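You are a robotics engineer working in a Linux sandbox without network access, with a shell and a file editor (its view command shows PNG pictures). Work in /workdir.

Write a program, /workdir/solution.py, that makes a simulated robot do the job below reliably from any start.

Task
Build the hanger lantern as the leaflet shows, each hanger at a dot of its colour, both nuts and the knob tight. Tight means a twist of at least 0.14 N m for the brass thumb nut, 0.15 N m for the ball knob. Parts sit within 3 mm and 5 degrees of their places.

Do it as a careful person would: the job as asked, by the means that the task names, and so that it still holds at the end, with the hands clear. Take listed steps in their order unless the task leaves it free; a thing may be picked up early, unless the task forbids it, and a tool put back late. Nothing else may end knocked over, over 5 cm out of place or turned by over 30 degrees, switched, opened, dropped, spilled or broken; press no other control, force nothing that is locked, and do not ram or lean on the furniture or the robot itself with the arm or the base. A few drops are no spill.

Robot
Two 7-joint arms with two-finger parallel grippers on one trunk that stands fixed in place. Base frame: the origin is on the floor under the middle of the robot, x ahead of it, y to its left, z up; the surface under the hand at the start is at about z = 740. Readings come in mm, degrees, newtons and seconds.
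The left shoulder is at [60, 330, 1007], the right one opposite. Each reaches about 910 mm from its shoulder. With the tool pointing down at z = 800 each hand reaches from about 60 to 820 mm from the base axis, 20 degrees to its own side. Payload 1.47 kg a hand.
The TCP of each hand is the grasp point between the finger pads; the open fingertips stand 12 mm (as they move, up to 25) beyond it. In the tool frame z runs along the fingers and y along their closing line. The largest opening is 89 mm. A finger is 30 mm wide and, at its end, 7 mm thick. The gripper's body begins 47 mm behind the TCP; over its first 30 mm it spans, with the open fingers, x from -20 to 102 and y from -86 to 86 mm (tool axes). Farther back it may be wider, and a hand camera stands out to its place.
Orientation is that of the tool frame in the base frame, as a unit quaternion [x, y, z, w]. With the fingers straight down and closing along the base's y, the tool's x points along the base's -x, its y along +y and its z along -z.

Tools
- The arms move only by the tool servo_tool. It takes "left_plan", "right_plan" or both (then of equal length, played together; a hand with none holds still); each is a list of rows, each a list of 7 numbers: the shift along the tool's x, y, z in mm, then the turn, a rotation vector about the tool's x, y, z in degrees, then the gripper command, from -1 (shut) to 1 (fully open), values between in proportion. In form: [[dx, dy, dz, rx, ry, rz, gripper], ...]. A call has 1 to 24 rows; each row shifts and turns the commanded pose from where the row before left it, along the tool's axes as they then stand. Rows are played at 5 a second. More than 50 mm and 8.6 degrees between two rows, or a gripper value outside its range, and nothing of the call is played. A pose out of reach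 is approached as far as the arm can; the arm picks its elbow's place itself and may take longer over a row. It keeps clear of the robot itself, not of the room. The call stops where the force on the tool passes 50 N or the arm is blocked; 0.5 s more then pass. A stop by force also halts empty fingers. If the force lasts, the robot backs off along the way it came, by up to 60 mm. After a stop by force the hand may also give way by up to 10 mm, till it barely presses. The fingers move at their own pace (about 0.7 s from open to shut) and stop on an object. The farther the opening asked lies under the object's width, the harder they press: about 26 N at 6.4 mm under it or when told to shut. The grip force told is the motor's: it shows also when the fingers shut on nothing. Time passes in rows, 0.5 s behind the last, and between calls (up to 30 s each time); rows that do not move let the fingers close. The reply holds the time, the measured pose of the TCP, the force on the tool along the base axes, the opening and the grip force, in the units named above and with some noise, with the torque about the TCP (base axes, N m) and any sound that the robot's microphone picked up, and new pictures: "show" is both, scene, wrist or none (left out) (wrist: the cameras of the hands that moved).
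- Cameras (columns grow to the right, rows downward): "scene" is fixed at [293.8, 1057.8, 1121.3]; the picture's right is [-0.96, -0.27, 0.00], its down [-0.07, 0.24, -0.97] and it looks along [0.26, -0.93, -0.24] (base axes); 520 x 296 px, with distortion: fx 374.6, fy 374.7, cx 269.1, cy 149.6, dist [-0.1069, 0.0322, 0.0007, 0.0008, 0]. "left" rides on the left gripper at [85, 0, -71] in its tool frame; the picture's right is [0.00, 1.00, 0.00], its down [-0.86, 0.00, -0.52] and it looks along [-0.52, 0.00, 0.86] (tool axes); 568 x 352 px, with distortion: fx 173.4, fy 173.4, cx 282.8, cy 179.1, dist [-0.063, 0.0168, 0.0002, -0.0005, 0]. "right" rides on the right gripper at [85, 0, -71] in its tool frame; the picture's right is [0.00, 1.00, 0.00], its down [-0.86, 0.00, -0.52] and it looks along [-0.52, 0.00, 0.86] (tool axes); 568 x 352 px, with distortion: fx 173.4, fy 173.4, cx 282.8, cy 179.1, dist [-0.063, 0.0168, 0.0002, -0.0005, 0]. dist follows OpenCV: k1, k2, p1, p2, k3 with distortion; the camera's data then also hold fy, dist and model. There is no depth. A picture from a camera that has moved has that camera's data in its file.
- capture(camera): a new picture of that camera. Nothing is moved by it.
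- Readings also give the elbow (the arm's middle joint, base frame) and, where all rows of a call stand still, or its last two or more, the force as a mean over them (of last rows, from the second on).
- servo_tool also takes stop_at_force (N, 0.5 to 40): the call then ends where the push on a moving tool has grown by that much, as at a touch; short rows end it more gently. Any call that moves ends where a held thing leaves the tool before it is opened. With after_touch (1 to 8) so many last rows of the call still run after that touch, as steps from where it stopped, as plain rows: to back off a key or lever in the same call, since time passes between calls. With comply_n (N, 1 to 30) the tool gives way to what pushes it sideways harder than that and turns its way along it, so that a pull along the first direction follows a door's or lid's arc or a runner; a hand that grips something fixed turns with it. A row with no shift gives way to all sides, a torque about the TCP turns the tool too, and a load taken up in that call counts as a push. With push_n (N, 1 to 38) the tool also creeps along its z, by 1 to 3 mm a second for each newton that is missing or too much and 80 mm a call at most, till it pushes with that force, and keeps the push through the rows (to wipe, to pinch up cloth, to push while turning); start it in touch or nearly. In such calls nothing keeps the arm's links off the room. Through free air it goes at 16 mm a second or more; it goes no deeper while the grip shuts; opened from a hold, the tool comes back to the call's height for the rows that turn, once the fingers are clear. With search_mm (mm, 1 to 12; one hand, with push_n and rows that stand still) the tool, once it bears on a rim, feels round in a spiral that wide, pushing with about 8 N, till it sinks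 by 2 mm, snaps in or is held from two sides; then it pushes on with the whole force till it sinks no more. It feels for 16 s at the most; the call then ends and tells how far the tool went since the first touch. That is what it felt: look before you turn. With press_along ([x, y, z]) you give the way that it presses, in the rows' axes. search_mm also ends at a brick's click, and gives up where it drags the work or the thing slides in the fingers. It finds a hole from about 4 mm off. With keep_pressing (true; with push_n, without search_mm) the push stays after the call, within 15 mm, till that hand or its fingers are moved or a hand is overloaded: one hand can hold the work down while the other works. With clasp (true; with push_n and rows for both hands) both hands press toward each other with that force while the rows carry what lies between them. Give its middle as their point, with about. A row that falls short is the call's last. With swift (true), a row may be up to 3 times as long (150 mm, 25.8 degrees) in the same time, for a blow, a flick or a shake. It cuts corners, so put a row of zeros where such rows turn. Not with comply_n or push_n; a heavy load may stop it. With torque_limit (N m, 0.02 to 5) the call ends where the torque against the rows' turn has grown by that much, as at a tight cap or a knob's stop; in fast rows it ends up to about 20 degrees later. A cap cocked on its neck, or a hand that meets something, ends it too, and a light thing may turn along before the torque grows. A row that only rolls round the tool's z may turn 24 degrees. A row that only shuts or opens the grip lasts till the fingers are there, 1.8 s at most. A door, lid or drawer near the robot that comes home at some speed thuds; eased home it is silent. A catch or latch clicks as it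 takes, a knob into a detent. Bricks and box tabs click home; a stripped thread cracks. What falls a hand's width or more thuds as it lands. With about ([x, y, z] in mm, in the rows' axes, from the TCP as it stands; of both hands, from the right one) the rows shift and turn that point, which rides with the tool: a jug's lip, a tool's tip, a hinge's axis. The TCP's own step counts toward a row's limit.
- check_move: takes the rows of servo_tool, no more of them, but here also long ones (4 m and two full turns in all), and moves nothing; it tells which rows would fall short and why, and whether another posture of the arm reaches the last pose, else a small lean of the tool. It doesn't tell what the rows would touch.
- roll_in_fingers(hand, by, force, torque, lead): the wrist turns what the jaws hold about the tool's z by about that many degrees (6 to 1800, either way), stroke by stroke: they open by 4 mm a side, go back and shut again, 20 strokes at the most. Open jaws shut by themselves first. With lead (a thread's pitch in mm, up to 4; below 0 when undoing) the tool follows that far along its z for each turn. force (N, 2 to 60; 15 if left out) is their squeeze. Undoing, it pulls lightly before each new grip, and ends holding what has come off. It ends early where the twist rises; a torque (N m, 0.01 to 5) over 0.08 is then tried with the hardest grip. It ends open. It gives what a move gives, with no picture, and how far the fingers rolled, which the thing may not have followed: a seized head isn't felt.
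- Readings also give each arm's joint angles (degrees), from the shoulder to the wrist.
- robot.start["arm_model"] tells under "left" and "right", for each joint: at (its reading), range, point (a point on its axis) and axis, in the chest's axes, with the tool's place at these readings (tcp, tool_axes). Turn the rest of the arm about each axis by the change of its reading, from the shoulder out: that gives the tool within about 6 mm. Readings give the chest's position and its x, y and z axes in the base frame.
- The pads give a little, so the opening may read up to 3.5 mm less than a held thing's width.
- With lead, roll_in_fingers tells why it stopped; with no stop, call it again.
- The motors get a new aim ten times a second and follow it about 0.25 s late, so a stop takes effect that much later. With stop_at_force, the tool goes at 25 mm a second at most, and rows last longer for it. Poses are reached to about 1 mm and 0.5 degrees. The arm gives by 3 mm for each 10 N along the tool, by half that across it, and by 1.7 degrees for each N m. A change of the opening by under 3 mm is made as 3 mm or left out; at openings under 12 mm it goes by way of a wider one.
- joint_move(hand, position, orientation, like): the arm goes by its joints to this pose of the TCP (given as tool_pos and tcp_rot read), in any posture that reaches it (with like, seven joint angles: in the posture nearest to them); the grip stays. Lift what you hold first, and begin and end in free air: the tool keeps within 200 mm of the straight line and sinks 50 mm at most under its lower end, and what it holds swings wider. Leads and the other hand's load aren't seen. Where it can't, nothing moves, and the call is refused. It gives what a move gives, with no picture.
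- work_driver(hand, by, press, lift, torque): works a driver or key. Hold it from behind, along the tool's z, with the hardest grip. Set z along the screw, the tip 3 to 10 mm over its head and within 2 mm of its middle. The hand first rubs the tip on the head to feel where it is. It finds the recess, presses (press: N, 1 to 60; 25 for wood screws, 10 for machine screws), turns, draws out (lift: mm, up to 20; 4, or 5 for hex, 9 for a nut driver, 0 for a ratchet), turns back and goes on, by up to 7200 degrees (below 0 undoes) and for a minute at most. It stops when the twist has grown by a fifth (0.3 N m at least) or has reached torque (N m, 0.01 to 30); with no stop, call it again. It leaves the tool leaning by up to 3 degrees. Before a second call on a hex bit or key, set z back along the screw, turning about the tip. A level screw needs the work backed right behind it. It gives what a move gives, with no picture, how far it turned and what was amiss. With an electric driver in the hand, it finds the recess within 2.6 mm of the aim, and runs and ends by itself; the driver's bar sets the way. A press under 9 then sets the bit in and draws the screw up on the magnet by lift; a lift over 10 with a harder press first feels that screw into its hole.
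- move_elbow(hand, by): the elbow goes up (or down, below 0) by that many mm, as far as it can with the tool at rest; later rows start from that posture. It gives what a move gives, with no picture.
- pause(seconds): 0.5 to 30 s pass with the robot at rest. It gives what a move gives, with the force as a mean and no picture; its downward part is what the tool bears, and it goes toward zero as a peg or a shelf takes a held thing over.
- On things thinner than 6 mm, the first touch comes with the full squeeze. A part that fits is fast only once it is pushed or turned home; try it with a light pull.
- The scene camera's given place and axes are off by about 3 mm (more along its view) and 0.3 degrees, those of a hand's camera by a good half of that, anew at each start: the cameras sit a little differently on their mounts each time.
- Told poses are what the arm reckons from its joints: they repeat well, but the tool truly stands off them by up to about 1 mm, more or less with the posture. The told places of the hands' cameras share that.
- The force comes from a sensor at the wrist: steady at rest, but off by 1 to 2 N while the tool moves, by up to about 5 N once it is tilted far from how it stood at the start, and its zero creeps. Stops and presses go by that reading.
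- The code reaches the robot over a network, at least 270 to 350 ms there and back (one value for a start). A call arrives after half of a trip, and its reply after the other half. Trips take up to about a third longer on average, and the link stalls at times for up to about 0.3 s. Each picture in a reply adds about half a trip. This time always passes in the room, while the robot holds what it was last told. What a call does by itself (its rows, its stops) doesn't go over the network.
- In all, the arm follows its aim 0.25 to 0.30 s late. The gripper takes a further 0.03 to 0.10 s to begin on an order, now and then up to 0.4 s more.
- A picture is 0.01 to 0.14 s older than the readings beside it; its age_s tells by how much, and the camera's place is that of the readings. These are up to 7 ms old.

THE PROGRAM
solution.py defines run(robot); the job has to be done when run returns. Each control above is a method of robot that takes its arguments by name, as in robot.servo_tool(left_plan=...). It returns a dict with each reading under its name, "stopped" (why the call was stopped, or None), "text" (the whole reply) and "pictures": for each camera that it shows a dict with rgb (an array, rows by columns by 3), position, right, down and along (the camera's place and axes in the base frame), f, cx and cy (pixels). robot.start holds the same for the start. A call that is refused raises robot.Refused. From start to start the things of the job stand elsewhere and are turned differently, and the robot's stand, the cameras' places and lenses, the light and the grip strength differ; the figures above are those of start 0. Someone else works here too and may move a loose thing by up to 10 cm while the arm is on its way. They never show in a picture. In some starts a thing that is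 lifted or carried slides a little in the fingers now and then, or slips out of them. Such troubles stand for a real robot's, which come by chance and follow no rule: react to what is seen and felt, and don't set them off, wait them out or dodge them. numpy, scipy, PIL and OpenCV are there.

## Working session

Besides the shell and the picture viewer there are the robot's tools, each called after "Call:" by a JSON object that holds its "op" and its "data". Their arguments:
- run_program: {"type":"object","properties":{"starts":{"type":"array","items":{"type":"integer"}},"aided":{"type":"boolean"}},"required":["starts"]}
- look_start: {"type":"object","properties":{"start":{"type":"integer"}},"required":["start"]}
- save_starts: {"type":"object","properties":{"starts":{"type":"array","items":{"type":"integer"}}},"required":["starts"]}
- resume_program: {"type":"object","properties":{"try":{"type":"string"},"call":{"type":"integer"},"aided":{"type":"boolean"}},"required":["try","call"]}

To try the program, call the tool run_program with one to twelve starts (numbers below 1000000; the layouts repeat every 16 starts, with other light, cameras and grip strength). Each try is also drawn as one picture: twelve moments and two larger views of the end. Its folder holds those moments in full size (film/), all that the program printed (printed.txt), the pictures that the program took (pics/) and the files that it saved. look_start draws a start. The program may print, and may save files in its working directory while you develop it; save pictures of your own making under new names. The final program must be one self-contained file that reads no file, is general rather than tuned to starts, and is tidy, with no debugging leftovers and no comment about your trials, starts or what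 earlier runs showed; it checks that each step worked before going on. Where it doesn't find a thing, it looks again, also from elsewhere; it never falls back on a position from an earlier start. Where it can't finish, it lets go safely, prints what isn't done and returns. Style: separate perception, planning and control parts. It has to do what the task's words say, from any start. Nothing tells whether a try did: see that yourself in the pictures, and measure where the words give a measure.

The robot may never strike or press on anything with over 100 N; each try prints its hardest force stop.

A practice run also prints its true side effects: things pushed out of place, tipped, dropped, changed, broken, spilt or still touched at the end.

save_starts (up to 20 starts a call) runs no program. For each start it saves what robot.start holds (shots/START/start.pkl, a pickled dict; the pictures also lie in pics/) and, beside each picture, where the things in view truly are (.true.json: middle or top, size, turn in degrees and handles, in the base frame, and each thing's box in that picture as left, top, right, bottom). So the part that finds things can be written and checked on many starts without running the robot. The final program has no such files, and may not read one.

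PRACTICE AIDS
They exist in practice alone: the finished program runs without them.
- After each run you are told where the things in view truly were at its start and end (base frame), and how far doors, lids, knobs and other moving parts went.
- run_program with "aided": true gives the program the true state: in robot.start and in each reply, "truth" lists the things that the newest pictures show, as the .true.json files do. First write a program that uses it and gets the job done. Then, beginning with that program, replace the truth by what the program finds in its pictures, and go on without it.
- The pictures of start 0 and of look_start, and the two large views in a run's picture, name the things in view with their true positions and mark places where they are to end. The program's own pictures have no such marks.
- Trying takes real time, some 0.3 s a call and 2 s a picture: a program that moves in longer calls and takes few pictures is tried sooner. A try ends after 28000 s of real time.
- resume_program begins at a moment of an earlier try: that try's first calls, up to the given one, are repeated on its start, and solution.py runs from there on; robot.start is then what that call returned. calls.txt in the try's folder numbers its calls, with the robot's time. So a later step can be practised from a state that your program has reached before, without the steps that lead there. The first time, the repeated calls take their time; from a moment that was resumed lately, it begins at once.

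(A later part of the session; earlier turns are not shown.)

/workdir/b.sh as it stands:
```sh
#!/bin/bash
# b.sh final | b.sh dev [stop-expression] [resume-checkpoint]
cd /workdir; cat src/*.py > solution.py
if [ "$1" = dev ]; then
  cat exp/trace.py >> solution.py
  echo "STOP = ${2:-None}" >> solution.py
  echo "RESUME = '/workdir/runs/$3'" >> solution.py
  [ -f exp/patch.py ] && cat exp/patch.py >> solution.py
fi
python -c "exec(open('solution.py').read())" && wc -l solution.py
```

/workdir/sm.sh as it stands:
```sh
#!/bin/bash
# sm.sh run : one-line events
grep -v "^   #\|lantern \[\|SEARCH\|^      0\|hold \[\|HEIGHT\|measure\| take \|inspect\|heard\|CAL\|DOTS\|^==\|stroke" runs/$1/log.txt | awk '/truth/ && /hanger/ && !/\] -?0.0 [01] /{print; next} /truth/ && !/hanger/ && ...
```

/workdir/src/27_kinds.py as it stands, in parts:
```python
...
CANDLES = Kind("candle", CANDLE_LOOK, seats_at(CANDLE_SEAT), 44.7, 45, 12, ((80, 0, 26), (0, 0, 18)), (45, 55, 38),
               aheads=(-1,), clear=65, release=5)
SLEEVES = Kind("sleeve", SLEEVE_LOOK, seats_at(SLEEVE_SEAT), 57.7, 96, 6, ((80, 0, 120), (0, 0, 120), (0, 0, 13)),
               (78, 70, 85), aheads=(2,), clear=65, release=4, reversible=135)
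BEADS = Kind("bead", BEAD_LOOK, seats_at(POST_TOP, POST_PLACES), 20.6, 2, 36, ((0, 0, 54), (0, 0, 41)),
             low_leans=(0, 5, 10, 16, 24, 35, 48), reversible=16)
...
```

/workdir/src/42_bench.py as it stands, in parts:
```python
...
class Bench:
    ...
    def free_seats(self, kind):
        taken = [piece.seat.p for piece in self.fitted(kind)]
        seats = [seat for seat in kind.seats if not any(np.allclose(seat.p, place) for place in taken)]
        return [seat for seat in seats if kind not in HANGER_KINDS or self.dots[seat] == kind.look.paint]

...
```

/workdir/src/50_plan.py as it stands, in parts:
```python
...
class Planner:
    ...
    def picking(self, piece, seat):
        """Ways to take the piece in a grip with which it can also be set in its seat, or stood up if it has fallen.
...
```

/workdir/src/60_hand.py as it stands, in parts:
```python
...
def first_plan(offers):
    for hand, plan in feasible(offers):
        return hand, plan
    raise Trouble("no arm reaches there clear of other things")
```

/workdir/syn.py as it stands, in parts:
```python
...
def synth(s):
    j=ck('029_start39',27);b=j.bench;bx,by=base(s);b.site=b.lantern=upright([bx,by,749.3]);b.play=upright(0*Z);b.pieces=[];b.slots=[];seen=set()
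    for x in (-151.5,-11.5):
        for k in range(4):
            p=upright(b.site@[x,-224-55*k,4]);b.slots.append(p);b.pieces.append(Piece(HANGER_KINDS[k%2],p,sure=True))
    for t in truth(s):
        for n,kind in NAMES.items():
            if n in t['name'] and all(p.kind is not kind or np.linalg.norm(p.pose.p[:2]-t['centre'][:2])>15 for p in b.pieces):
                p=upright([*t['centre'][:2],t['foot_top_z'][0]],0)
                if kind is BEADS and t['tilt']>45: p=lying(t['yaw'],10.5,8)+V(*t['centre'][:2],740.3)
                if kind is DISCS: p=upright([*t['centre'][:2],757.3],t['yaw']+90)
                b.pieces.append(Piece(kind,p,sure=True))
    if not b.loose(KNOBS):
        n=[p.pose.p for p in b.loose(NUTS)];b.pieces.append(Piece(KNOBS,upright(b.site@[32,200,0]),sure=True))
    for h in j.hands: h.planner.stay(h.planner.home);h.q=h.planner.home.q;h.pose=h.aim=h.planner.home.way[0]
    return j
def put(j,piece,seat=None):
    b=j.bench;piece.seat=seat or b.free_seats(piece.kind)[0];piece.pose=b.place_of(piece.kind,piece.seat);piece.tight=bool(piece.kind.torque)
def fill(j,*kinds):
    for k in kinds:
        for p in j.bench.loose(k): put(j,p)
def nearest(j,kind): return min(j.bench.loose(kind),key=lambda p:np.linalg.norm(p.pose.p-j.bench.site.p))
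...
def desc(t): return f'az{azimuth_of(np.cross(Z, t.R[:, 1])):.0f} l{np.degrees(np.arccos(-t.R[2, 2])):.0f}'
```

```bash
cd /workdir && sed -n 217,275p runs/023_start24/log.txt | cut -c1-170; sed -n 209,300p runs/023_start22/log.txt | grep -v "^   #" | cut -c1-170; ls runs/028_start37; head -30 runs/028_start37/log.txt | cut -c1-150
```

```text
== #105 235s add bead
   #106 237s play1 l p[ 567.    60.5 1028.3] e[0.3 0.7 0.3] F[-0.4  0.5 -0.3] Tz-0.02 gap36.0
   #107 240s jm l p[ 416.5  140.4 1088.4] e[-0.4  0.1  0.1] F[-0.3  0.1  0. ] Tz0.00 gap36.0 q [25, -15, 2, 112, 1, 82, -2]
   #108 242s jm l p[350.8 274.6 844.5] e[-0.5  0.6  0.3] F[-1.1  0.1 -0.2] Tz-0.01 gap36.0 q [14, -9, -3, 147, -1, 59, 21]
   #109 242s look left off [0.1 0.4 0.9]
   #110 246s jm l p[373.5 284.8 843.1] e[-0.2  0.2  0.4] F[-0.5  0.4  0.2] Tz-0.02 gap36.0 q [18, -9, -1, 148, -18, 54, -79]
   #111 246s look left off [-0.2  0.1  0.6]
  SEARCH wood 2 [366.1 284.  749.3] 30 1.5s 
      0.50 [366.3 284.  749.9] y-6.7 t90.0
  PLAN left az0 l-5 c16 [8, -12, 0, 157, 1, 40, 7] 1.9s
 - #111 246s take bead
   #112 253s jm l p[361.7 284.2 815.4] e[-0.7  0.2  0.4] F[-0.4  0.1 -0.2] Tz-0.01 gap36.0 q [7, -12, 1, 157, 1, 40, 7]
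   #113 253s look left off [ 0.5 -0.   1. ]
     measure bead [366.2 283.9 750.5] y-0.2 t90.0 d [-0.1 -0.1  0.5] like 0.52
       truth wooden bead [359.0, 284.0, 750.0] -89.0 90 [736.0, 765.0]
   #114 255s play1 l p[362.6 284.  815.6] e[0.3 0.1 0.1] F[-0.9  0.3  0.2] Tz0.00 gap36.0
   #115 258s play9 l p[359.  284.  770.7] e[ 0.7  0.1 -0. ] F[-0.8  0.5  0.2] Tz0.00 gap36.0
   #116 259s play1 l p[358.9 284.  770.8] e[0.6 0.1 0.1] F[-0.8  0.6  0.3] Tz0.00 gap20.7
   #117 260s play4 l p[358.5 284.  809.1] e[0.1 0.1 0.4] F[-0.9  0.6 -0.4] Tz-0.01 gap20.7
   #118 260s look left off [ 0.1 -0.   0.5]
     hold [ 9.7  0.1 19.4] d [ 0.7  0.1 -0.2] rot [-0.   0.3  0.1] sup 0.63 world [366.4 283.8 789. ] y19.1 t90.3
       truth wooden bead [358.0, 284.0, 789.0] -90.0 90 [774.0, 803.0]
 - #118 260s bring
  PLAN left az105 l-95 c8 [-10, 15, 0, 127, 96, 92, 38] 0.3s
   #119 265s jm l p[ 557.5  231.2 1027.6] e[0.3 0.4 0.7] F[-2.2 -0.5  0.5] Tz0.26 gap20.7 q [-18, 16, -1, 124, 90, 97, 40]
   #120 266s jm l p[ 561.8  170.6 1016.9] e[ 0.  -0.4 -0. ] F[-2.3 -0.7  0.1] Tz0.27 gap20.7 q [-13, 16, 3, 126, 96, 91, 38]
   #120 266s play0 l p[ 561.8  170.6 1016.9] e[ 0.  -0.4 -0. ] F[-2.3 -0.7  0.1] Tz0.27 gap20.7
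   #121 266s look left off [0.2 0.2 0.2]
     hold [ 9.3  0.  20. ] d [0.2 0.  0.4] rot [0.  0.5 0.1] sup 0.63 world [ 567.2  151.1 1009.7] y-75.5 t0.1
       truth wooden bead [567.0, 151.0, 1017.0] 47.0 1 [1009.0, 1026.0]
     lantern [566.9 106.1 748.7] y-0.3 t0.1 top [567.2 106.3 988.7] play [0. 0.] 0.0 sup 0.55
   #122 269s play3 l p[ 562.3  172.6 1003.9] e[0.3 0.3 0.8] F[-1.9 -0.4  0.2] Tz0.20 gap20.7
   #123 269s look left off [0.2 0.5 0.9]
     hold [ 9.3  0.1 20. ] d [0.2 0.1 0.4] rot [-0.   0.4  0.1] sup 0.55 world [567.5 152.7 996.5] y-75.5 t0.0
       truth wooden bead [567.0, 153.0, 1004.0] 47.0 1 [996.0, 1012.0]
     lantern [567.  106.9 748.1] y-0.2 t0.1 top [566.7 107.1 988.1] play [0. 0.] 0.0 sup 0.46
 - #123 269s lower
   #124 271s play1 l p[ 561.4  173.5 1001.9] e[-0.1  0.3  0.5] F[-1.7 -0.5  0.3] Tz0.18 gap20.7
   #125 273s TOUCH23 l p[561.7 172.7 997.6] e[ 0.2 -0.5  0.1] F[-1.8 -0.6  0.3] Tz0.20 gap20.4
     HEIGHT 36.2
   #126 274s play1 l p[ 561.5  172.6 1001.8] e[-0.  -0.5  0.4] F[-1.9 -0.6  0.5] Tz0.20 gap20.4
   #127 274s look left off [0.  0.2 0.3]
     hold [ 9.5  0.1 19.7] d [ 0.   0.  -0.3] rot [0.  0.2 0. ] sup 0.52 world [566.9 153.6 994.1] y-75.0 t0.3
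       truth wooden bead [567.0, 153.0, 1002.0] 48.0 1 [994.0, 1010.0]
     lantern [566.9 106.7 747.9] y0.0 t0.1 top [567.3 107.  987.9] play [0. 0.] 0.0 sup 0.50
   #128 277s play1 l p[ 561.5  172.9 1001.6] e[-0.4  0.2  0.2] F[-1.6 -0.5  0.3] Tz0.17 gap20.4
   #129 278s TOUCH24 l p[561.6 172.5 997.5] e[-0.3 -0.3 -0.1] F[-1.5 -1.   0.9] Tz0.19 gap20.4
     HEIGHT 36.1
   #130 280s play1 l p[ 561.6  172.8 1001.4] e[-0.3  0.1 -0. ] F[-2.  -0.2  0.3] Tz0.21 gap20.4
   #131 280s look left off [-0.   0.4 -0.3]
     hold [ 9.6  0.  19.4] d [ 0.  -0.1 -0.2] rot [ 0.   0.2 -0. ] sup 0.45 world [567.1 153.6 993.3] y-75.0 t0.5
       truth wooden bead [567.0, 153.0, 1002.0] 48.0 1 [993.0, 1010.0]
     lantern [567.1 107.  747.7] y0.0 t0.1 top [567.3 107.2 987.7] play [0. 0.] 0.0 sup 0.50
   #132 282s play1 l p[ 562.3  171.9 1001.4] e[-0.1  0.5  0.2] F[-1.6 -0.3  0.7] Tz0.16 gap20.4
   #133 287s TOUCH23 l p[562.4 171.3 962.5] e[ 0.  -0.1  0. ] F[-1.7 -0.6  1.4] Tz0.22 gap20.4
     HEIGHT 1.3
   #134 289s play3 l p[562.4 171.3 962.5] e[ 0.  -0.1  0. ] F[-1.7 -0.4  0.9] Tz0.17 gap26.7
   #135 291s play5 l p[550.1 214.6 957.6] e[-0.7 -0.  -0.3] F[-1.8 -0.6  0.4] Tz0.20 gap26.7
 - #135 291s confirm bead 0
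== #103 228s add bead
  SEARCH wood 1 [497.8 105.3 749.4] 130 3.6s 
      0.31 [369.   81.5 750.1] y-120.0 t90.0
  SEARCH wood 2 [369.   81.5 749.4] 30 7.1s
  SEARCH wood 2 [369.   81.5 749.4] 140 6.6s
  SEARCH wood 1 [497.8 255.3 749.4] 130 3.0s
  SEARCH wood 1 [497.9 405.3 749.4] 130 3.1s 
      0.32 [435.9 263.9 751.4] y16.2 t90.0
  SEARCH wood 2 [435.9 263.9 749.4] 30 6.8s
  SEARCH wood 2 [435.9 263.9 749.4] 140 5.0s 
      0.32 [440.8 177.1 761.1] y-35.3 t90.0
  SEARCH wood 2 [440.8 177.1 749.4] 30 6.6s
  SEARCH wood 2 [440.8 177.1 749.4] 140 6.2s 
      0.31 [425.5  71.4 758.9] y52.0 t90.0
  SEARCH wood 2 [425.5  71.4 749.4] 30 5.0s
  SEARCH wood 2 [425.5  71.4 749.4] 140 5.2s
  SEARCH wood 1 [647.9 405.2 749.4] 130 2.8s
  SEARCH wood 1 [647.8 255.2 749.4] 130 2.4s
  SEARCH wood 1 [647.8 125.2 749.4] 130 2.6s
  SEARCH wood 1 [797.8 125.1 749.4] 130 3.0s 
      0.44 [848.3 127.3 751.5] y-61.2 t90.0
  SEARCH wood 2 [848.3 127.3 749.4] 30 1.6s 
      0.46 [843.9 120.2 751.8] y176.0 t90.0
  PLAN left az-4 l35 c22 [15, 56, 0, 72, -21, 18, 30] 0.8s
 - #142 360s take bead
     measure bead None d None like -0.00
       truth wooden bead [865.0, 92.0, 751.0] 80.0 90 [736.0, 765.0]
Trying again, as the bead is no longer where it was.
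== #144 365s add bead
  SEARCH wood 2 [843.9 120.2 749.4] 30 5.8s 
      0.40 [872.8  91.8 752. ] y171.7 t90.0
  SEARCH wood 2 [872.8  91.8 749.4] 30 1.7s 
      0.44 [857.2  93.7 751.5] y172.3 t90.0
  PLAN left az-8 l35 c23 [17, 61, 0, 64, -15, 21, 21] 0.8s
 - #152 388s take bead
     measure bead [857.3  93.6 751.6] y172.3 t90.0 d [ 0.  -0.2  0.1] like 0.35
       truth wooden bead [865.0, 92.0, 751.0] 80.0 90 [736.0, 765.0]
calls.txt
ck_0.pkl
ck_119.pkl
ck_170.pkl
ck_190.pkl
ck_208.pkl
ck_235.pkl
ck_26.pkl
ck_270.pkl
ck_295.pkl
ck_319.pkl
ck_40.pkl
ck_51.pkl
ck_64.pkl
ck_74.pkl
ck_94.pkl
film
film.png
log.txt
pics
printed.txt
solution.py
   #1 2s jm l p[ 470.2  226.5 1074.9] e[ 0.2 -0.5  0.4] F[-0.3  0.1 -0.4] Tz0.01 gap88.7 q [5, -13, -1, 115, 20, 77, -90]
   #2 2s look left off [ 0.3 -0.4  0.7]
  SEARCH wood 36 1 [580.  40. 749.] (220, 220) 0.6s 
      0.61 [569.1  54.9 747.5] y0.2 t0.0
   #3 5s play1 l p[ 470.2  226.6 1074.8] e[ 0.2 -0.4  0.3] F[-0.3  0.  -0.3] Tz0.02 gap24.8
   #4 7s jm l p[ 509.7   98.6 1037.4] e[-0.  -0.1 -0.1] F[-0.4  0.2  0. ] Tz0.01 gap24.8 q [24, -9, 1, 122, 10, 48, -114]
   #5 7s look left off [-0.2 -0.2  0.2]
   #6 12s jm l p[ 519.8  121.6 1034. ] e[0.3 0.2 0.3] F[-0.4  0.  -0.4] Tz0.02 gap24.8 q [19, -10, 2, 125, 15, 44, 46]
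   #7 12s look left off [-0.2  0.   0.1]
  CAL [ 0.7 -0.1 -1.4] [-0.1, 0.07, 0.24] [567.1  54.8 749.1] y-0.0 t0.0
  DOTS ['yellow', 'teal']
   #8 14s play1 l p[ 519.7  121.6 1034. ] e[0.2 0.2 0.3] F[-0.3  0.  -0.3] Tz0.01 gap0.0
   #9 17s jm l p[397.2 186.9 966. ] e[ 0.  -0.4  0. ] F[-0.4 -0.4 -0.3] Tz-0.01 gap0.0 q [33, -12, 0, 130, -17, 74, 129]
   #10 17s look left off [ 0.5 -0.4  0.3]
   #11 19s jm l p[416.8 351.2 965.9] e[-0.   0.5 -0.1] F[0.  0.  0.2] Tz0.00 gap0.0 q [7, -15, 0, 133, -18, 72, 124]
   #12 19s look left off [-0.1  0.4  0. ]
   #13 22s jm l p[596.4 351.5 965.5] e[-0.4  0.8 -0.5] F[ 0.  -0.1  0.2] Tz0.00 gap0.0 q [6, 19, -1, 93, -17, 77, 120]
   #14 22s look left off [ 0.1 -0.2  0.8]
   #15 25s jm l p[577.2 188.2 965.8] e[ 0.   1.  -0.2] F[0.  0.1 0.3] Tz0.00 gap0.0 q [23, 18, -1, 94, -18, 76, 118]
   #16 25s look left off [ 0.2  1.1 -0. ]
  SEARCH pale 1 4 [557.2 304.8 749.1] (250, 320) 1.0s 
      0.54 [700.6 255.6 749.2] y-0.0 t0.0
  SEARCH cream 1 4 [557.2 304.8 749.1] (250, 320) 1.1s 
      0.47 [454.7 200.6 748.2] y0.0 t0.0
  SEARCH pale 1 4 [557.2 304.8 749.1] (250, 320) 1.2s 
      0.55 [643.3 403.  748.8] y-0.0 t0.9
  SEARCH wood 28 4 [557.2 304.8 749.1] (250, 320) 2.4s 
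      0.70 [425.8 443.6 757.1] y65.6 t9.4
  SEARCH teal 1 4 [557.2 304.8 749.1] (250, 320) 0.9s 
      0.55 [598.9 254.7 749.5] y0.0 t0.0
```

```bash
cd /workdir && sed -i "s/p=lying(t\['yaw'\],10.5,8)/p=lying(t['yaw']+90,10.5,8)/" syn.py && cat > t46.py <<'E'
from syn import *
import time
for s in (5,6):
    j=synth(s);b=j.bench;fill(j,CANDLES,SLEEVES);put(j,nearest(j,BEADS));p=nearest(j,BEADS);seat=b.free_seats(BEADS)[0]
    hand,plan=first_plan((h,h.planner.picking(p,seat)) for h in j.hands);print(s,hand.side,desc(plan.way[1]),plan.cost)
E
python t46.py; ls exp/patch.py; ./b.sh dev None
```

```text
5 left az1 l16 21.723183096599453
6 left az-4 l35 23.82176044840426
2359 solution.py
ls: cannot access 'exp/patch.py': No such file or directory
```

Call:
{"op": "run_program", "data": {"starts": [50,54,61,53], "aided": true}}

```text
start 50: the program ran to its end; ended at 1677 s after 770 calls; force stops 0; side effects: none; picture: runs/030_start50/film.png
truly, at the start (base frame, mm): battery candle middle [439.0, 295.0, 799.0], turned -178.0 degrees; frosted sleeve middle [707.0, 233.0, 816.0], turned 88.0 degrees; wooden bead middle [489.0, 195.0, 757.0], turned -24.0 degrees; wooden bead middle [437.0, 164.0, 757.0], turned -97.0 degrees; slotted disc middle [488.0, 476.0, 790.0], turned -153.0 degrees; yellow hanger middle [503.0, -170.0, 877.0], turned 0.0 degrees; teal hanger middle [503.0, -225.0, 877.0], turned 0.0 degrees; yellow hanger middle [503.0, -280.0, 877.0], turned 0.0 degrees; teal hanger middle [503.0, -335.0, 877.0], turned 0.0 degrees; yellow hanger middle [643.0, -170.0, 877.0], turned 0.0 degrees; teal hanger middle [643.0, -225.0, 877.0], turned 0.0 degrees; yellow hanger middle [643.0, -280.0, 877.0], turned 0.0 degrees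; teal hanger middle [643.0, -335.0, 877.0], turned 0.0 degrees; tin lid middle [715.0, 396.0, 766.0], turned 178.0 degrees; brass thumb nut middle [583.0, 306.0, 755.0], turned 113.0 degrees; brass thumb nut middle [542.0, 185.0, 755.0], turned -79.0 degrees
truly, at the end (base frame, mm): frosted sleeve middle [618.0, 55.0, 839.0], turned 77.0 degrees; slotted disc middle [618.0, 55.0, 1004.0], turned 92.0 degrees; yellow hanger middle [576.0, 153.0, 878.0], turned 113.0 degrees; teal hanger middle [658.0, 155.0, 878.0], turned 68.0 degrees; yellow hanger middle [662.0, -43.0, 878.0], turned -66.0 degrees; teal hanger middle [579.0, -45.0, 878.0], turned -111.0 degrees; yellow hanger middle [520.0, 12.0, 878.0], turned -156.0 degrees; teal hanger middle [719.0, 16.0, 878.0], turned -21.0 degrees; yellow hanger middle [717.0, 98.0, 878.0], turned 23.0 degrees; teal hanger middle [519.0, 94.0, 878.0], turned 159.0 degrees; tin lid middle [619.0, 55.0, 1010.0], turned 151.0 degrees; ball knob middle [618.0, 55.0, 1042.0], turned -147.0 degrees; primer spray can middle [280.0, -660.0, 1311.0], turned -180.0 degrees
Trying again, as the yellow hanger slipped out of the fingers.
Trying again, as the teal hanger slipped out of the fingers.
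The lantern is built.
END #770 1677s real 3298

start 54: the program ran to its end; ended at 1769 s after 755 calls; force stops 0; side effects: none; picture: runs/030_start54/film.png
truly, at the start (base frame, mm): battery candle middle [515.0, 142.0, 799.0], turned -136.0 degrees; frosted sleeve middle [767.0, 160.0, 816.0], turned -90.0 degrees; wooden bead middle [852.0, 120.0, 750.0], turned -94.0 degrees; wooden bead middle [505.0, 58.0, 757.0], turned 160.0 degrees; slotted disc middle [546.0, 316.0, 790.0], turned -90.0 degrees; yellow hanger middle [553.0, -270.0, 877.0], turned 0.0 degrees; teal hanger middle [553.0, -325.0, 877.0], turned 0.0 degrees; yellow hanger middle [553.0, -380.0, 877.0], turned 0.0 degrees; teal hanger middle [553.0, -435.0, 877.0], turned 0.0 degrees; yellow hanger middle [693.0, -270.0, 877.0], turned 0.0 degrees; teal hanger middle [693.0, -325.0, 877.0], turned 0.0 degrees; yellow hanger middle [693.0, -380.0, 877.0], turned 0.0 degrees; teal hanger middle [693.0, -435.0, 877.0], turned 0.0 degrees; tin lid middle [742.0, 303.0, 766.0], turned -90.0 degrees; brass thumb nut middle [583.0, 193.0, 755.0], turned -160.0 degrees; brass thumb nut middle [609.0, 75.0, 755.0], turned 177.0 degrees
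truly, at the end (base frame, mm): frosted sleeve middle [669.0, -47.0, 838.0], turned -74.0 degrees; slotted disc middle [670.0, -45.0, 1004.0], turned -88.0 degrees; yellow hanger middle [625.0, 52.0, 878.0], turned 114.0 degrees; teal hanger middle [707.0, 55.0, 878.0], turned 69.0 degrees; yellow hanger middle [714.0, -144.0, 878.0], turned -66.0 degrees; teal hanger middle [632.0, -146.0, 878.0], turned -111.0 degrees; yellow hanger middle [572.0, -90.0, 878.0], turned -156.0 degrees; teal hanger middle [770.0, -84.0, 878.0], turned -21.0 degrees; yellow hanger middle [768.0, -2.0, 877.0], turned 24.0 degrees; teal hanger middle [570.0, -8.0, 878.0], turned 159.0 degrees; tin lid middle [670.0, -46.0, 1010.0], turned -118.0 degrees; ball knob middle [670.0, -45.0, 1042.0], turned -128.0 degrees
The lantern is built.
END #754 1768s real 3741

start 61: the program ran to its end; ended at 1669 s after 725 calls; force stops 0; side effects: none; picture: runs/030_start61/film.png
truly, at the start (base frame, mm): battery candle middle [526.0, 277.0, 799.0], turned -134.0 degrees; frosted sleeve middle [767.0, 310.0, 816.0], turned -90.0 degrees; wooden bead middle [606.0, 345.0, 757.0], turned -175.0 degrees; wooden bead middle [629.0, 272.0, 757.0], turned 4.0 degrees; slotted disc middle [535.0, 542.0, 789.0], turned 117.0 degrees; yellow hanger middle [553.0, -120.0, 877.0], turned 0.0 degrees; teal hanger middle [553.0, -175.0, 877.0], turned 0.0 degrees; yellow hanger middle [553.0, -230.0, 877.0], turned 0.0 degrees; teal hanger middle [553.0, -285.0, 877.0], turned 0.0 degrees; yellow hanger middle [693.0, -120.0, 877.0], turned 0.0 degrees; teal hanger middle [693.0, -175.0, 877.0], turned 0.0 degrees; yellow hanger middle [693.0, -230.0, 877.0], turned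 0.0 degrees; teal hanger middle [693.0, -285.0, 877.0], turned 0.0 degrees; tin lid middle [742.0, 453.0, 766.0], turned -90.0 degrees; brass thumb nut middle [652.0, 330.0, 755.0], turned -90.0 degrees; brass thumb nut middle [587.0, 220.0, 755.0], turned -72.0 degrees
truly, at the end (base frame, mm): frosted sleeve middle [669.0, 105.0, 838.0], turned -89.0 degrees; slotted disc middle [669.0, 105.0, 1004.0], turned 91.0 degrees; yellow hanger middle [627.0, 204.0, 878.0], turned 113.0 degrees; teal hanger middle [709.0, 205.0, 878.0], turned 68.0 degrees; yellow hanger middle [711.0, 6.0, 878.0], turned -67.0 degrees; teal hanger middle [629.0, 6.0, 878.0], turned -112.0 degrees; yellow hanger middle [570.0, 63.0, 878.0], turned -157.0 degrees; teal hanger middle [768.0, 65.0, 878.0], turned -22.0 degrees; yellow hanger middle [767.0, 147.0, 877.0], turned 23.0 degrees; teal hanger middle [569.0, 145.0, 878.0], turned 158.0 degrees; tin lid middle [669.0, 105.0, 1010.0], turned -119.0 degrees; ball knob middle [669.0, 105.0, 1042.0], turned -146.0 degrees; primer spray can middle [330.0, -610.0, 1311.0], turned 180.0 degrees; black spray paint can middle [230.0, -630.0, 1311.0], turned -165.0 degrees; mug middle [310.0, -620.0, 895.0], turned 20.0 degrees
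The lantern is built.
END #725 1669s real 3542

start 53: the program ran to its end; ended at 1507 s after 702 calls; force stops 0; side effects: none; picture: runs/030_start53/film.png
truly, at the start (base frame, mm): battery candle middle [455.0, 201.0, 799.0], turned -87.0 degrees; frosted sleeve middle [701.0, 256.0, 816.0], turned -81.0 degrees; wooden bead middle [451.0, 124.0, 757.0], turned 96.0 degrees; wooden bead middle [359.0, 284.0, 750.0], turned 91.0 degrees; slotted disc middle [421.0, 444.0, 789.0], turned 155.0 degrees; yellow hanger middle [453.0, -170.0, 877.0], turned 0.0 degrees; teal hanger middle [453.0, -225.0, 877.0], turned 0.0 degrees; yellow hanger middle [453.0, -280.0, 877.0], turned 0.0 degrees; teal hanger middle [453.0, -335.0, 877.0], turned 0.0 degrees; yellow hanger middle [593.0, -170.0, 877.0], turned 0.0 degrees; teal hanger middle [593.0, -225.0, 877.0], turned 0.0 degrees; yellow hanger middle [593.0, -280.0, 877.0], turned 0.0 degrees; teal hanger middle [593.0, -335.0, 877.0], turned 0.0 degrees; tin lid middle [642.0, 403.0, 766.0], turned -90.0 degrees; brass thumb nut middle [465.0, 310.0, 755.0], turned -26.0 degrees; brass thumb nut middle [495.0, 261.0, 755.0], turned 74.0 degrees
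truly, at the end (base frame, mm): frosted sleeve middle [568.0, 57.0, 838.0], turned -95.0 degrees; slotted disc middle [568.0, 56.0, 1004.0], turned 92.0 degrees; yellow hanger middle [524.0, 154.0, 878.0], turned 114.0 degrees; teal hanger middle [605.0, 157.0, 878.0], turned 69.0 degrees; yellow hanger middle [611.0, -41.0, 878.0], turned -66.0 degrees; teal hanger middle [529.0, -44.0, 878.0], turned -111.0 degrees; yellow hanger middle [470.0, 13.0, 878.0], turned -156.0 degrees; teal hanger middle [668.0, 19.0, 878.0], turned -21.0 degrees; yellow hanger middle [665.0, 100.0, 878.0], turned 24.0 degrees; teal hanger middle [467.0, 94.0, 878.0], turned 159.0 degrees; tin lid middle [568.0, 57.0, 1010.0], turned -118.0 degrees; ball knob middle [568.0, 56.0, 1042.0], turned -138.0 degrees; primer spray can middle [230.0, -660.0, 1311.0], turned -180.0 degrees
Trying again, as the bead is no longer where it was.
The lantern is built.
END #701 1507s real 3010
```

```bash
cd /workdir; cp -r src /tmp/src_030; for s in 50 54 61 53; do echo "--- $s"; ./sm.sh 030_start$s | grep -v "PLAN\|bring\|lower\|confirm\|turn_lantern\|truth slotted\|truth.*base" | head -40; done
```

```text
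--- 50
 truth wooden bead [617.0, 10.0, 1003.0] -39.0 1 [995.0, 1011.0]
 truth wooden bead [617.0, 101.0, 1016.0] -97.0 1 [1008.0, 1024.0]
 truth wooden bead [617.0, 102.0, 1004.0] -97.0 1 [995.0, 1012.0]
 truth brass thumb nut [617.0, 9.0, 1016.0] -94.0 1 [1010.0, 1023.0]
 truth brass thumb nut [618.0, 9.0, 1002.0] -94.0 1 [996.0, 1008.0]
 TEAM left az60 l0 240 c8 hold az-45 l45 c7 1.3s
 truth brass thumb nut [617.0, 101.0, 1001.0] 83.0 1 [995.0, 1008.0]
 TEAM left az75 l0 240 c6 hold az-44 l45 c7 1.1s
 truth yellow hanger [550.0, -96.0, 917.0] -114.0 0 [791.0, 1042.0]
 truth yellow hanger [565.0, -62.0, 910.0] -114.0 0 [784.0, 1035.0]
 truth yellow hanger [574.0, -41.0, 908.0] -114.0 0 [783.0, 1033.0]
 truth yellow hanger [573.0, -42.0, 878.0] -114.0 1 [752.0, 1003.0]
 truth yellow hanger [548.0, -96.0, 916.0] -115.0 0 [791.0, 1041.0]
 truth yellow hanger [563.0, -61.0, 909.0] -114.0 0 [784.0, 1035.0]
 truth yellow hanger [573.0, -42.0, 908.0] -115.0 0 [783.0, 1033.0]
 truth yellow hanger [572.0, -42.0, 878.0] -115.0 1 [752.0, 1003.0]
 truth yellow hanger [546.0, -96.0, 917.0] -115.0 0 [791.0, 1042.0]
 truth yellow hanger [563.0, -61.0, 909.0] -115.0 0 [784.0, 1034.0]
 truth yellow hanger [572.0, -40.0, 909.0] -115.0 0 [783.0, 1034.0]
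 truth yellow hanger [572.0, -41.0, 877.0] -115.0 1 [752.0, 1003.0]
T: the yellow hanger slipped out of the fingers.
 truth yellow hanger [662.0, 154.0, 877.0] 66.0 1 [752.0, 1003.0]
 truth yellow hanger [504.0, -277.0, 880.0] 0.0 2 [754.0, 1006.0]
 truth yellow hanger [519.0, 101.0, 877.0] 156.0 1 [752.0, 1003.0]
 truth yellow hanger [715.0, 12.0, 877.0] -24.0 1 [752.0, 1003.0]
 truth yellow hanger [504.0, -277.0, 880.0] 0.0 2 [754.0, 1006.0]
 truth yellow hanger [503.0, -277.0, 918.0] 0.0 2 [792.0, 1044.0]
 truth yellow hanger [548.0, -95.0, 918.0] -115.0 0 [792.0, 1043.0]
 truth yellow hanger [564.0, -61.0, 910.0] -114.0 0 [784.0, 1035.0]
 truth yellow hanger [573.0, -42.0, 909.0] -114.0 0 [784.0, 1034.0]
 truth yellow hanger [573.0, -41.0, 877.0] -114.0 1 [752.0, 1003.0]
 truth teal hanger [559.0, -103.0, 917.0] -111.0 1 [792.0, 1042.0]
 truth teal hanger [572.0, -68.0, 909.0] -110.0 0 [784.0, 1034.0]
 truth teal hanger [580.0, -46.0, 908.0] -111.0 0 [783.0, 1033.0]
 truth teal hanger [580.0, -46.0, 877.0] -110.0 1 [752.0, 1003.0]
 truth teal hanger [561.0, -103.0, 916.0] -110.0 1 [790.0, 1041.0]
 truth teal hanger [574.0, -67.0, 910.0] -110.0 0 [785.0, 1035.0]
 truth teal hanger [582.0, -46.0, 909.0] -110.0 0 [783.0, 1034.0]
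 truth teal hanger [581.0, -46.0, 877.0] -110.0 1 [752.0, 1003.0]
 SLID
--- 54
 truth wooden bead [852.0, 120.0, 750.0] -94.0 90 [738.0, 763.0]
 truth wooden bead [852.0, 120.0, 750.0] -94.0 90 [738.0, 763.0]
 truth wooden bead [852.0, 120.0, 788.0] -94.0 90 [776.0, 800.0]
 REFUSED joint_move it found no way there; nothing moved
 truth wooden bead [668.0, 1.0, 1017.0] -4.0 180 [1009.0, 1025.0]
 truth wooden bead [667.0, 1.0, 1003.0] -4.0 180 [995.0, 1011.0]
 truth wooden bead [667.0, 1.0, 963.0] -4.0 180 [955.0, 971.0]
 truth brass thumb nut [667.0, -90.0, 1017.0] -108.0 1 [1011.0, 1023.0]
 truth brass thumb nut [668.0, -90.0, 1003.0] -108.0 1 [997.0, 1009.0]
 truth brass thumb nut [669.0, -95.0, 1002.0] -108.0 1 [996.0, 1008.0]
 TEAM right az105 l0 240 c11 hold az-45 l60 c6 1.3s
 truth brass thumb nut [669.0, 0.0, 1002.0] -145.0 1 [996.0, 1009.0]
 TEAM left az0 l8 72 c11 hold az-45 l45 c7 3.2s
 truth yellow hanger [600.0, -196.0, 916.0] -115.0 1 [790.0, 1041.0]
 truth yellow hanger [617.0, -162.0, 909.0] -114.0 1 [784.0, 1035.0]
 truth yellow hanger [624.0, -142.0, 908.0] -114.0 0 [783.0, 1034.0]
 truth yellow hanger [624.0, -143.0, 877.0] -114.0 1 [752.0, 1003.0]
 truth yellow hanger [600.0, -198.0, 916.0] -114.0 0 [791.0, 1041.0]
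 truth yellow hanger [615.0, -163.0, 909.0] -115.0 1 [784.0, 1035.0]
 truth yellow hanger [624.0, -143.0, 908.0] -115.0 0 [783.0, 1033.0]
 truth yellow hanger [624.0, -143.0, 877.0] -115.0 1 [752.0, 1003.0]
 truth yellow hanger [600.0, -197.0, 916.0] -115.0 0 [791.0, 1041.0]
 truth yellow hanger [616.0, -163.0, 910.0] -114.0 0 [784.0, 1035.0]
 truth yellow hanger [626.0, -143.0, 908.0] -115.0 0 [783.0, 1034.0]
 truth yellow hanger [625.0, -144.0, 878.0] -114.0 1 [752.0, 1003.0]
 truth yellow hanger [600.0, -197.0, 917.0] -114.0 0 [792.0, 1042.0]
 truth yellow hanger [616.0, -162.0, 909.0] -115.0 1 [784.0, 1034.0]
 truth yellow hanger [625.0, -141.0, 909.0] -115.0 1 [783.0, 1034.0]
 truth yellow hanger [625.0, -144.0, 878.0] -115.0 1 [752.0, 1003.0]
 truth teal hanger [613.0, -201.0, 916.0] -110.0 0 [791.0, 1041.0]
 truth teal hanger [625.0, -165.0, 908.0] -110.0 0 [783.0, 1033.0]
 truth teal hanger [633.0, -144.0, 908.0] -110.0 0 [782.0, 1033.0]
 truth teal hanger [632.0, -145.0, 878.0] -110.0 1 [752.0, 1003.0]
 truth teal hanger [612.0, -201.0, 916.0] -110.0 1 [790.0, 1041.0]
 truth teal hanger [624.0, -165.0, 909.0] -110.0 0 [784.0, 1034.0]
 truth teal hanger [633.0, -144.0, 908.0] -110.0 1 [782.0, 1033.0]
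 truth teal hanger [632.0, -145.0, 878.0] -111.0 1 [752.0, 1003.0]
 truth teal hanger [612.0, -201.0, 917.0] -110.0 0 [792.0, 1042.0]
 truth teal hanger [624.0, -164.0, 909.0] -110.0 0 [784.0, 1034.0]
 truth teal hanger [633.0, -143.0, 908.0] -110.0 1 [783.0, 1034.0]
--- 61
 TEAM left az15 l4 120 c10 hold az-0 l45 c8 2.5s
 TEAM left az75 l0 240 c6 hold az-1 l45 c8 1.5s
 truth yellow hanger [601.0, -47.0, 918.0] -114.0 0 [793.0, 1043.0]
 truth yellow hanger [615.0, -10.0, 910.0] -114.0 0 [785.0, 1036.0]
 truth yellow hanger [624.0, 9.0, 909.0] -114.0 0 [783.0, 1034.0]
 truth yellow hanger [624.0, 8.0, 877.0] -115.0 1 [752.0, 1003.0]
 truth yellow hanger [601.0, -48.0, 917.0] -115.0 1 [792.0, 1042.0]
 truth yellow hanger [615.0, -11.0, 910.0] -115.0 0 [785.0, 1035.0]
 truth yellow hanger [624.0, 8.0, 908.0] -115.0 0 [783.0, 1033.0]
 truth yellow hanger [624.0, 8.0, 878.0] -114.0 1 [752.0, 1003.0]
 truth yellow hanger [598.0, -48.0, 917.0] -115.0 0 [792.0, 1042.0]
 truth yellow hanger [613.0, -11.0, 909.0] -115.0 1 [784.0, 1035.0]
 truth yellow hanger [623.0, 8.0, 908.0] -115.0 0 [783.0, 1034.0]
 truth yellow hanger [623.0, 8.0, 878.0] -115.0 1 [752.0, 1003.0]
 truth yellow hanger [598.0, -49.0, 918.0] -115.0 0 [792.0, 1043.0]
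 truth yellow hanger [614.0, -12.0, 909.0] -115.0 1 [784.0, 1035.0]
 truth yellow hanger [622.0, 8.0, 908.0] -115.0 1 [783.0, 1034.0]
 truth yellow hanger [623.0, 7.0, 877.0] -115.0 1 [752.0, 1003.0]
 truth teal hanger [613.0, -54.0, 917.0] -110.0 0 [792.0, 1042.0]
 truth teal hanger [624.0, -17.0, 909.0] -110.0 0 [784.0, 1034.0]
 truth teal hanger [631.0, 4.0, 907.0] -110.0 0 [782.0, 1032.0]
 truth teal hanger [632.0, 5.0, 877.0] -110.0 1 [752.0, 1003.0]
 truth teal hanger [614.0, -52.0, 917.0] -110.0 1 [792.0, 1043.0]
 truth teal hanger [625.0, -15.0, 909.0] -110.0 1 [784.0, 1034.0]
 truth teal hanger [632.0, 7.0, 908.0] -110.0 1 [783.0, 1034.0]
 truth teal hanger [632.0, 5.0, 878.0] -110.0 1 [752.0, 1003.0]
 truth teal hanger [612.0, -52.0, 918.0] -110.0 0 [793.0, 1043.0]
 truth teal hanger [624.0, -14.0, 909.0] -110.0 0 [784.0, 1035.0]
 truth teal hanger [632.0, 6.0, 908.0] -110.0 0 [783.0, 1034.0]
 truth teal hanger [632.0, 5.0, 877.0] -110.0 1 [752.0, 1003.0]
 truth teal hanger [613.0, -53.0, 918.0] -110.0 0 [793.0, 1043.0]
 truth teal hanger [625.0, -15.0, 909.0] -110.0 0 [784.0, 1034.0]
 truth teal hanger [633.0, 5.0, 909.0] -110.0 0 [784.0, 1034.0]
 truth teal hanger [632.0, 5.0, 878.0] -110.0 1 [752.0, 1003.0]
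 truth tin lid [669.0, 106.0, 1061.0] -118.0 1 [1042.0, 1081.0]
 truth tin lid [669.0, 106.0, 1057.0] -118.0 1 [1038.0, 1077.0]
 TEAM left az30 l8 120 c7 hold az2 l75 c10 3.3s
The lantern is built.
END #725 1669s real 3542
--- 53
T: the bead is no longer where it was.
 truth wooden bead [359.0, 284.0, 750.0] 91.0 90 [738.0, 763.0]
 truth wooden bead [359.0, 284.0, 750.0] 91.0 90 [738.0, 763.0]
 truth wooden bead [359.0, 284.0, 788.0] 91.0 90 [775.0, 800.0]
 REFUSED joint_move it found no way there; nothing moved
 truth wooden bead [568.0, 101.0, 1017.0] -62.0 179 [1009.0, 1025.0]
 truth wooden bead [567.0, 102.0, 1005.0] -62.0 179 [996.0, 1013.0]
 truth wooden bead [568.0, 101.0, 963.0] -63.0 180 [955.0, 971.0]
 TEAM left az60 l0 240 c7 hold az-45 l45 c7 2.0s
 TEAM left az75 l0 240 c5 hold az-45 l45 c7 1.8s
 truth yellow hanger [499.0, -95.0, 916.0] -115.0 0 [791.0, 1042.0]
 truth yellow hanger [515.0, -60.0, 910.0] -115.0 0 [784.0, 1035.0]
 truth yellow hanger [524.0, -40.0, 907.0] -115.0 0 [782.0, 1033.0]
 truth yellow hanger [523.0, -41.0, 877.0] -115.0 1 [752.0, 1003.0]
 truth yellow hanger [499.0, -94.0, 916.0] -115.0 0 [790.0, 1041.0]
 truth yellow hanger [514.0, -60.0, 909.0] -115.0 0 [784.0, 1034.0]
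 truth yellow hanger [524.0, -40.0, 908.0] -115.0 0 [783.0, 1033.0]
 truth yellow hanger [523.0, -42.0, 877.0] -115.0 1 [752.0, 1003.0]
 truth yellow hanger [498.0, -96.0, 916.0] -115.0 0 [790.0, 1041.0]
 truth yellow hanger [515.0, -61.0, 909.0] -115.0 0 [784.0, 1034.0]
 truth yellow hanger [525.0, -41.0, 908.0] -115.0 1 [782.0, 1033.0]
 truth yellow hanger [523.0, -42.0, 878.0] -115.0 1 [752.0, 1003.0]
 truth yellow hanger [498.0, -96.0, 916.0] -115.0 1 [791.0, 1042.0]
 truth yellow hanger [515.0, -61.0, 909.0] -115.0 1 [783.0, 1034.0]
 truth yellow hanger [524.0, -41.0, 908.0] -115.0 1 [782.0, 1033.0]
 truth yellow hanger [523.0, -42.0, 877.0] -115.0 1 [752.0, 1003.0]
 truth teal hanger [511.0, -102.0, 916.0] -110.0 0 [791.0, 1041.0]
 truth teal hanger [525.0, -65.0, 908.0] -111.0 1 [783.0, 1034.0]
 truth teal hanger [532.0, -44.0, 907.0] -111.0 1 [782.0, 1033.0]
 truth teal hanger [532.0, -45.0, 906.0] -111.0 1 [780.0, 1031.0]
 truth teal hanger [531.0, -45.0, 877.0] -111.0 1 [752.0, 1003.0]
 truth teal hanger [512.0, -101.0, 916.0] -110.0 0 [791.0, 1041.0]
 truth teal hanger [524.0, -65.0, 909.0] -110.0 0 [784.0, 1034.0]
 truth teal hanger [533.0, -44.0, 907.0] -110.0 1 [782.0, 1033.0]
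 truth teal hanger [531.0, -45.0, 878.0] -110.0 1 [752.0, 1003.0]
 truth teal hanger [513.0, -100.0, 917.0] -110.0 0 [792.0, 1042.0]
 truth teal hanger [525.0, -64.0, 908.0] -110.0 0 [783.0, 1033.0]
 truth teal hanger [533.0, -44.0, 908.0] -110.0 0 [783.0, 1033.0]
 truth teal hanger [532.0, -44.0, 877.0] -110.0 1 [752.0, 1003.0]
 truth teal hanger [511.0, -101.0, 916.0] -110.0 0 [791.0, 1041.0]
```

View /workdir/runs/030_start50/film.png

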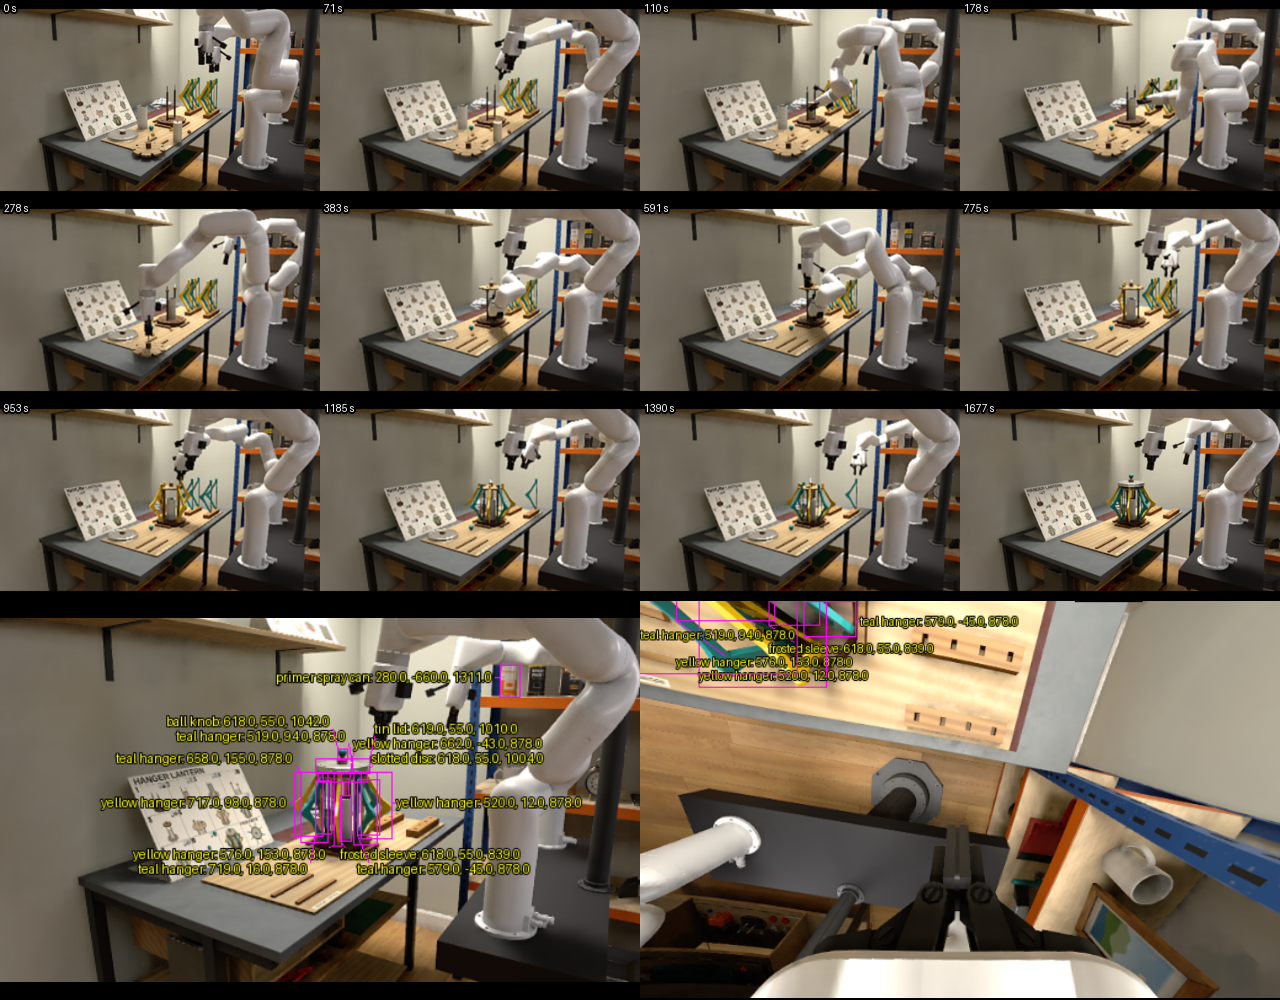

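```bash
cd /workdir && for s in 50 54 61 53; do echo "--- $s"; awk '/tighten/{if(l)print l; l=$0" :"} /stroke/{l=l" "substr($2,1,1)$3"/"substr($4,3)} END{print l}' runs/030_start$s/log.txt | sed -E 's/( F-?[0-9]+\/-?0\.0[0-9]){4,}/ .../' | cut -c1-330; grep -h "torque grew" runs/030_start$s/log.txt | head -2 | cut -c1-250; done; grep -n "Trying" runs/030_start50/log.txt
```

```text
--- 50
== #180 368s tighten nut : ... T29/0.00 T6/-0.01 F120/0.09 F120/0.07
== #258 549s tighten nut : ... T24/-0.01 T26/-0.01 F120/0.15 F120/0.18
== #721 1543s tighten knob : ... T47/0.00 T5/0.00 F119/0.22 F119/0.20
  TEXT 212 stopped in row 3 (left hand): the torque grew by the amount asked; the commanded pose is now the measured one
  TEXT 215 stopped in row 2 (left hand): the torque grew by the amount asked; the commanded pose is now the measured one
--- 54
== #206 466s tighten nut : ... T91/0.02 T20/0.01 F120/0.20 F120/0.21
== #283 646s tighten nut : ... T22/0.01 T16/0.01 F71/0.09 F72/0.09
== #681 1519s tighten knob : F96/0.09 F96/0.09 F96/0.09 F96/0.10 F96/0.09 F96/0.10 F96/0.08 F96/0.06 F96/0.07 F96/0.11 F96/0.11 F96/0.09 F96/0.10 F96/0.10 F96/0.10 F96/0.08 F96/0.10 ... F96/0.16 T14/0.04 T0/0.02 F95/0.32 F95/0.40
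  TEXT 237 stopped in row 5 (right hand): the torque grew by the amount asked; the commanded pose is now the measured one
  TEXT 240 stopped in row 3 (right hand): the torque grew by the amount asked; the commanded pose is now the measured one
--- 61
== #178 354s tighten nut : ... T77/-0.02 T5/-0.02 F120/0.09 F120/0.12
== #276 645s tighten nut : ... T25/-0.01 T19/-0.01 F119/0.16 F120/0.13
== #658 1428s tighten knob : ... T116/-0.01 T1/-0.02 F119/0.25 F120/0.22
  TEXT 227 stopped in row 11 (left hand): the torque grew by the amount asked; the commanded pose is now the measured one
  TEXT 230 stopped in row 3 (left hand): the torque grew by the amount asked; the commanded pose is now the measured one
--- 53
== #188 403s tighten nut : ... T95/0.01 T30/0.00 F120/0.14 F120/0.12
== #268 590s tighten nut : ... T30/0.00 F120/0.14 F120/0.15 T10/0.01 T28/0.00 F120/0.09 F120/0.11
== #652 1375s tighten knob : ... T47/0.01 T20/0.00 F120/0.21 F120/0.19
  TEXT 222 stopped in row 5 (left hand): the torque grew by the amount asked; the commanded pose is now the measured one
  TEXT 225 stopped in row 3 (left hand): the torque grew by the amount asked; the commanded pose is now the measured one
781:Trying again, as the yellow hanger slipped out of the fingers.
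1001:Trying again, as the teal hanger slipped out of the fingers.
```

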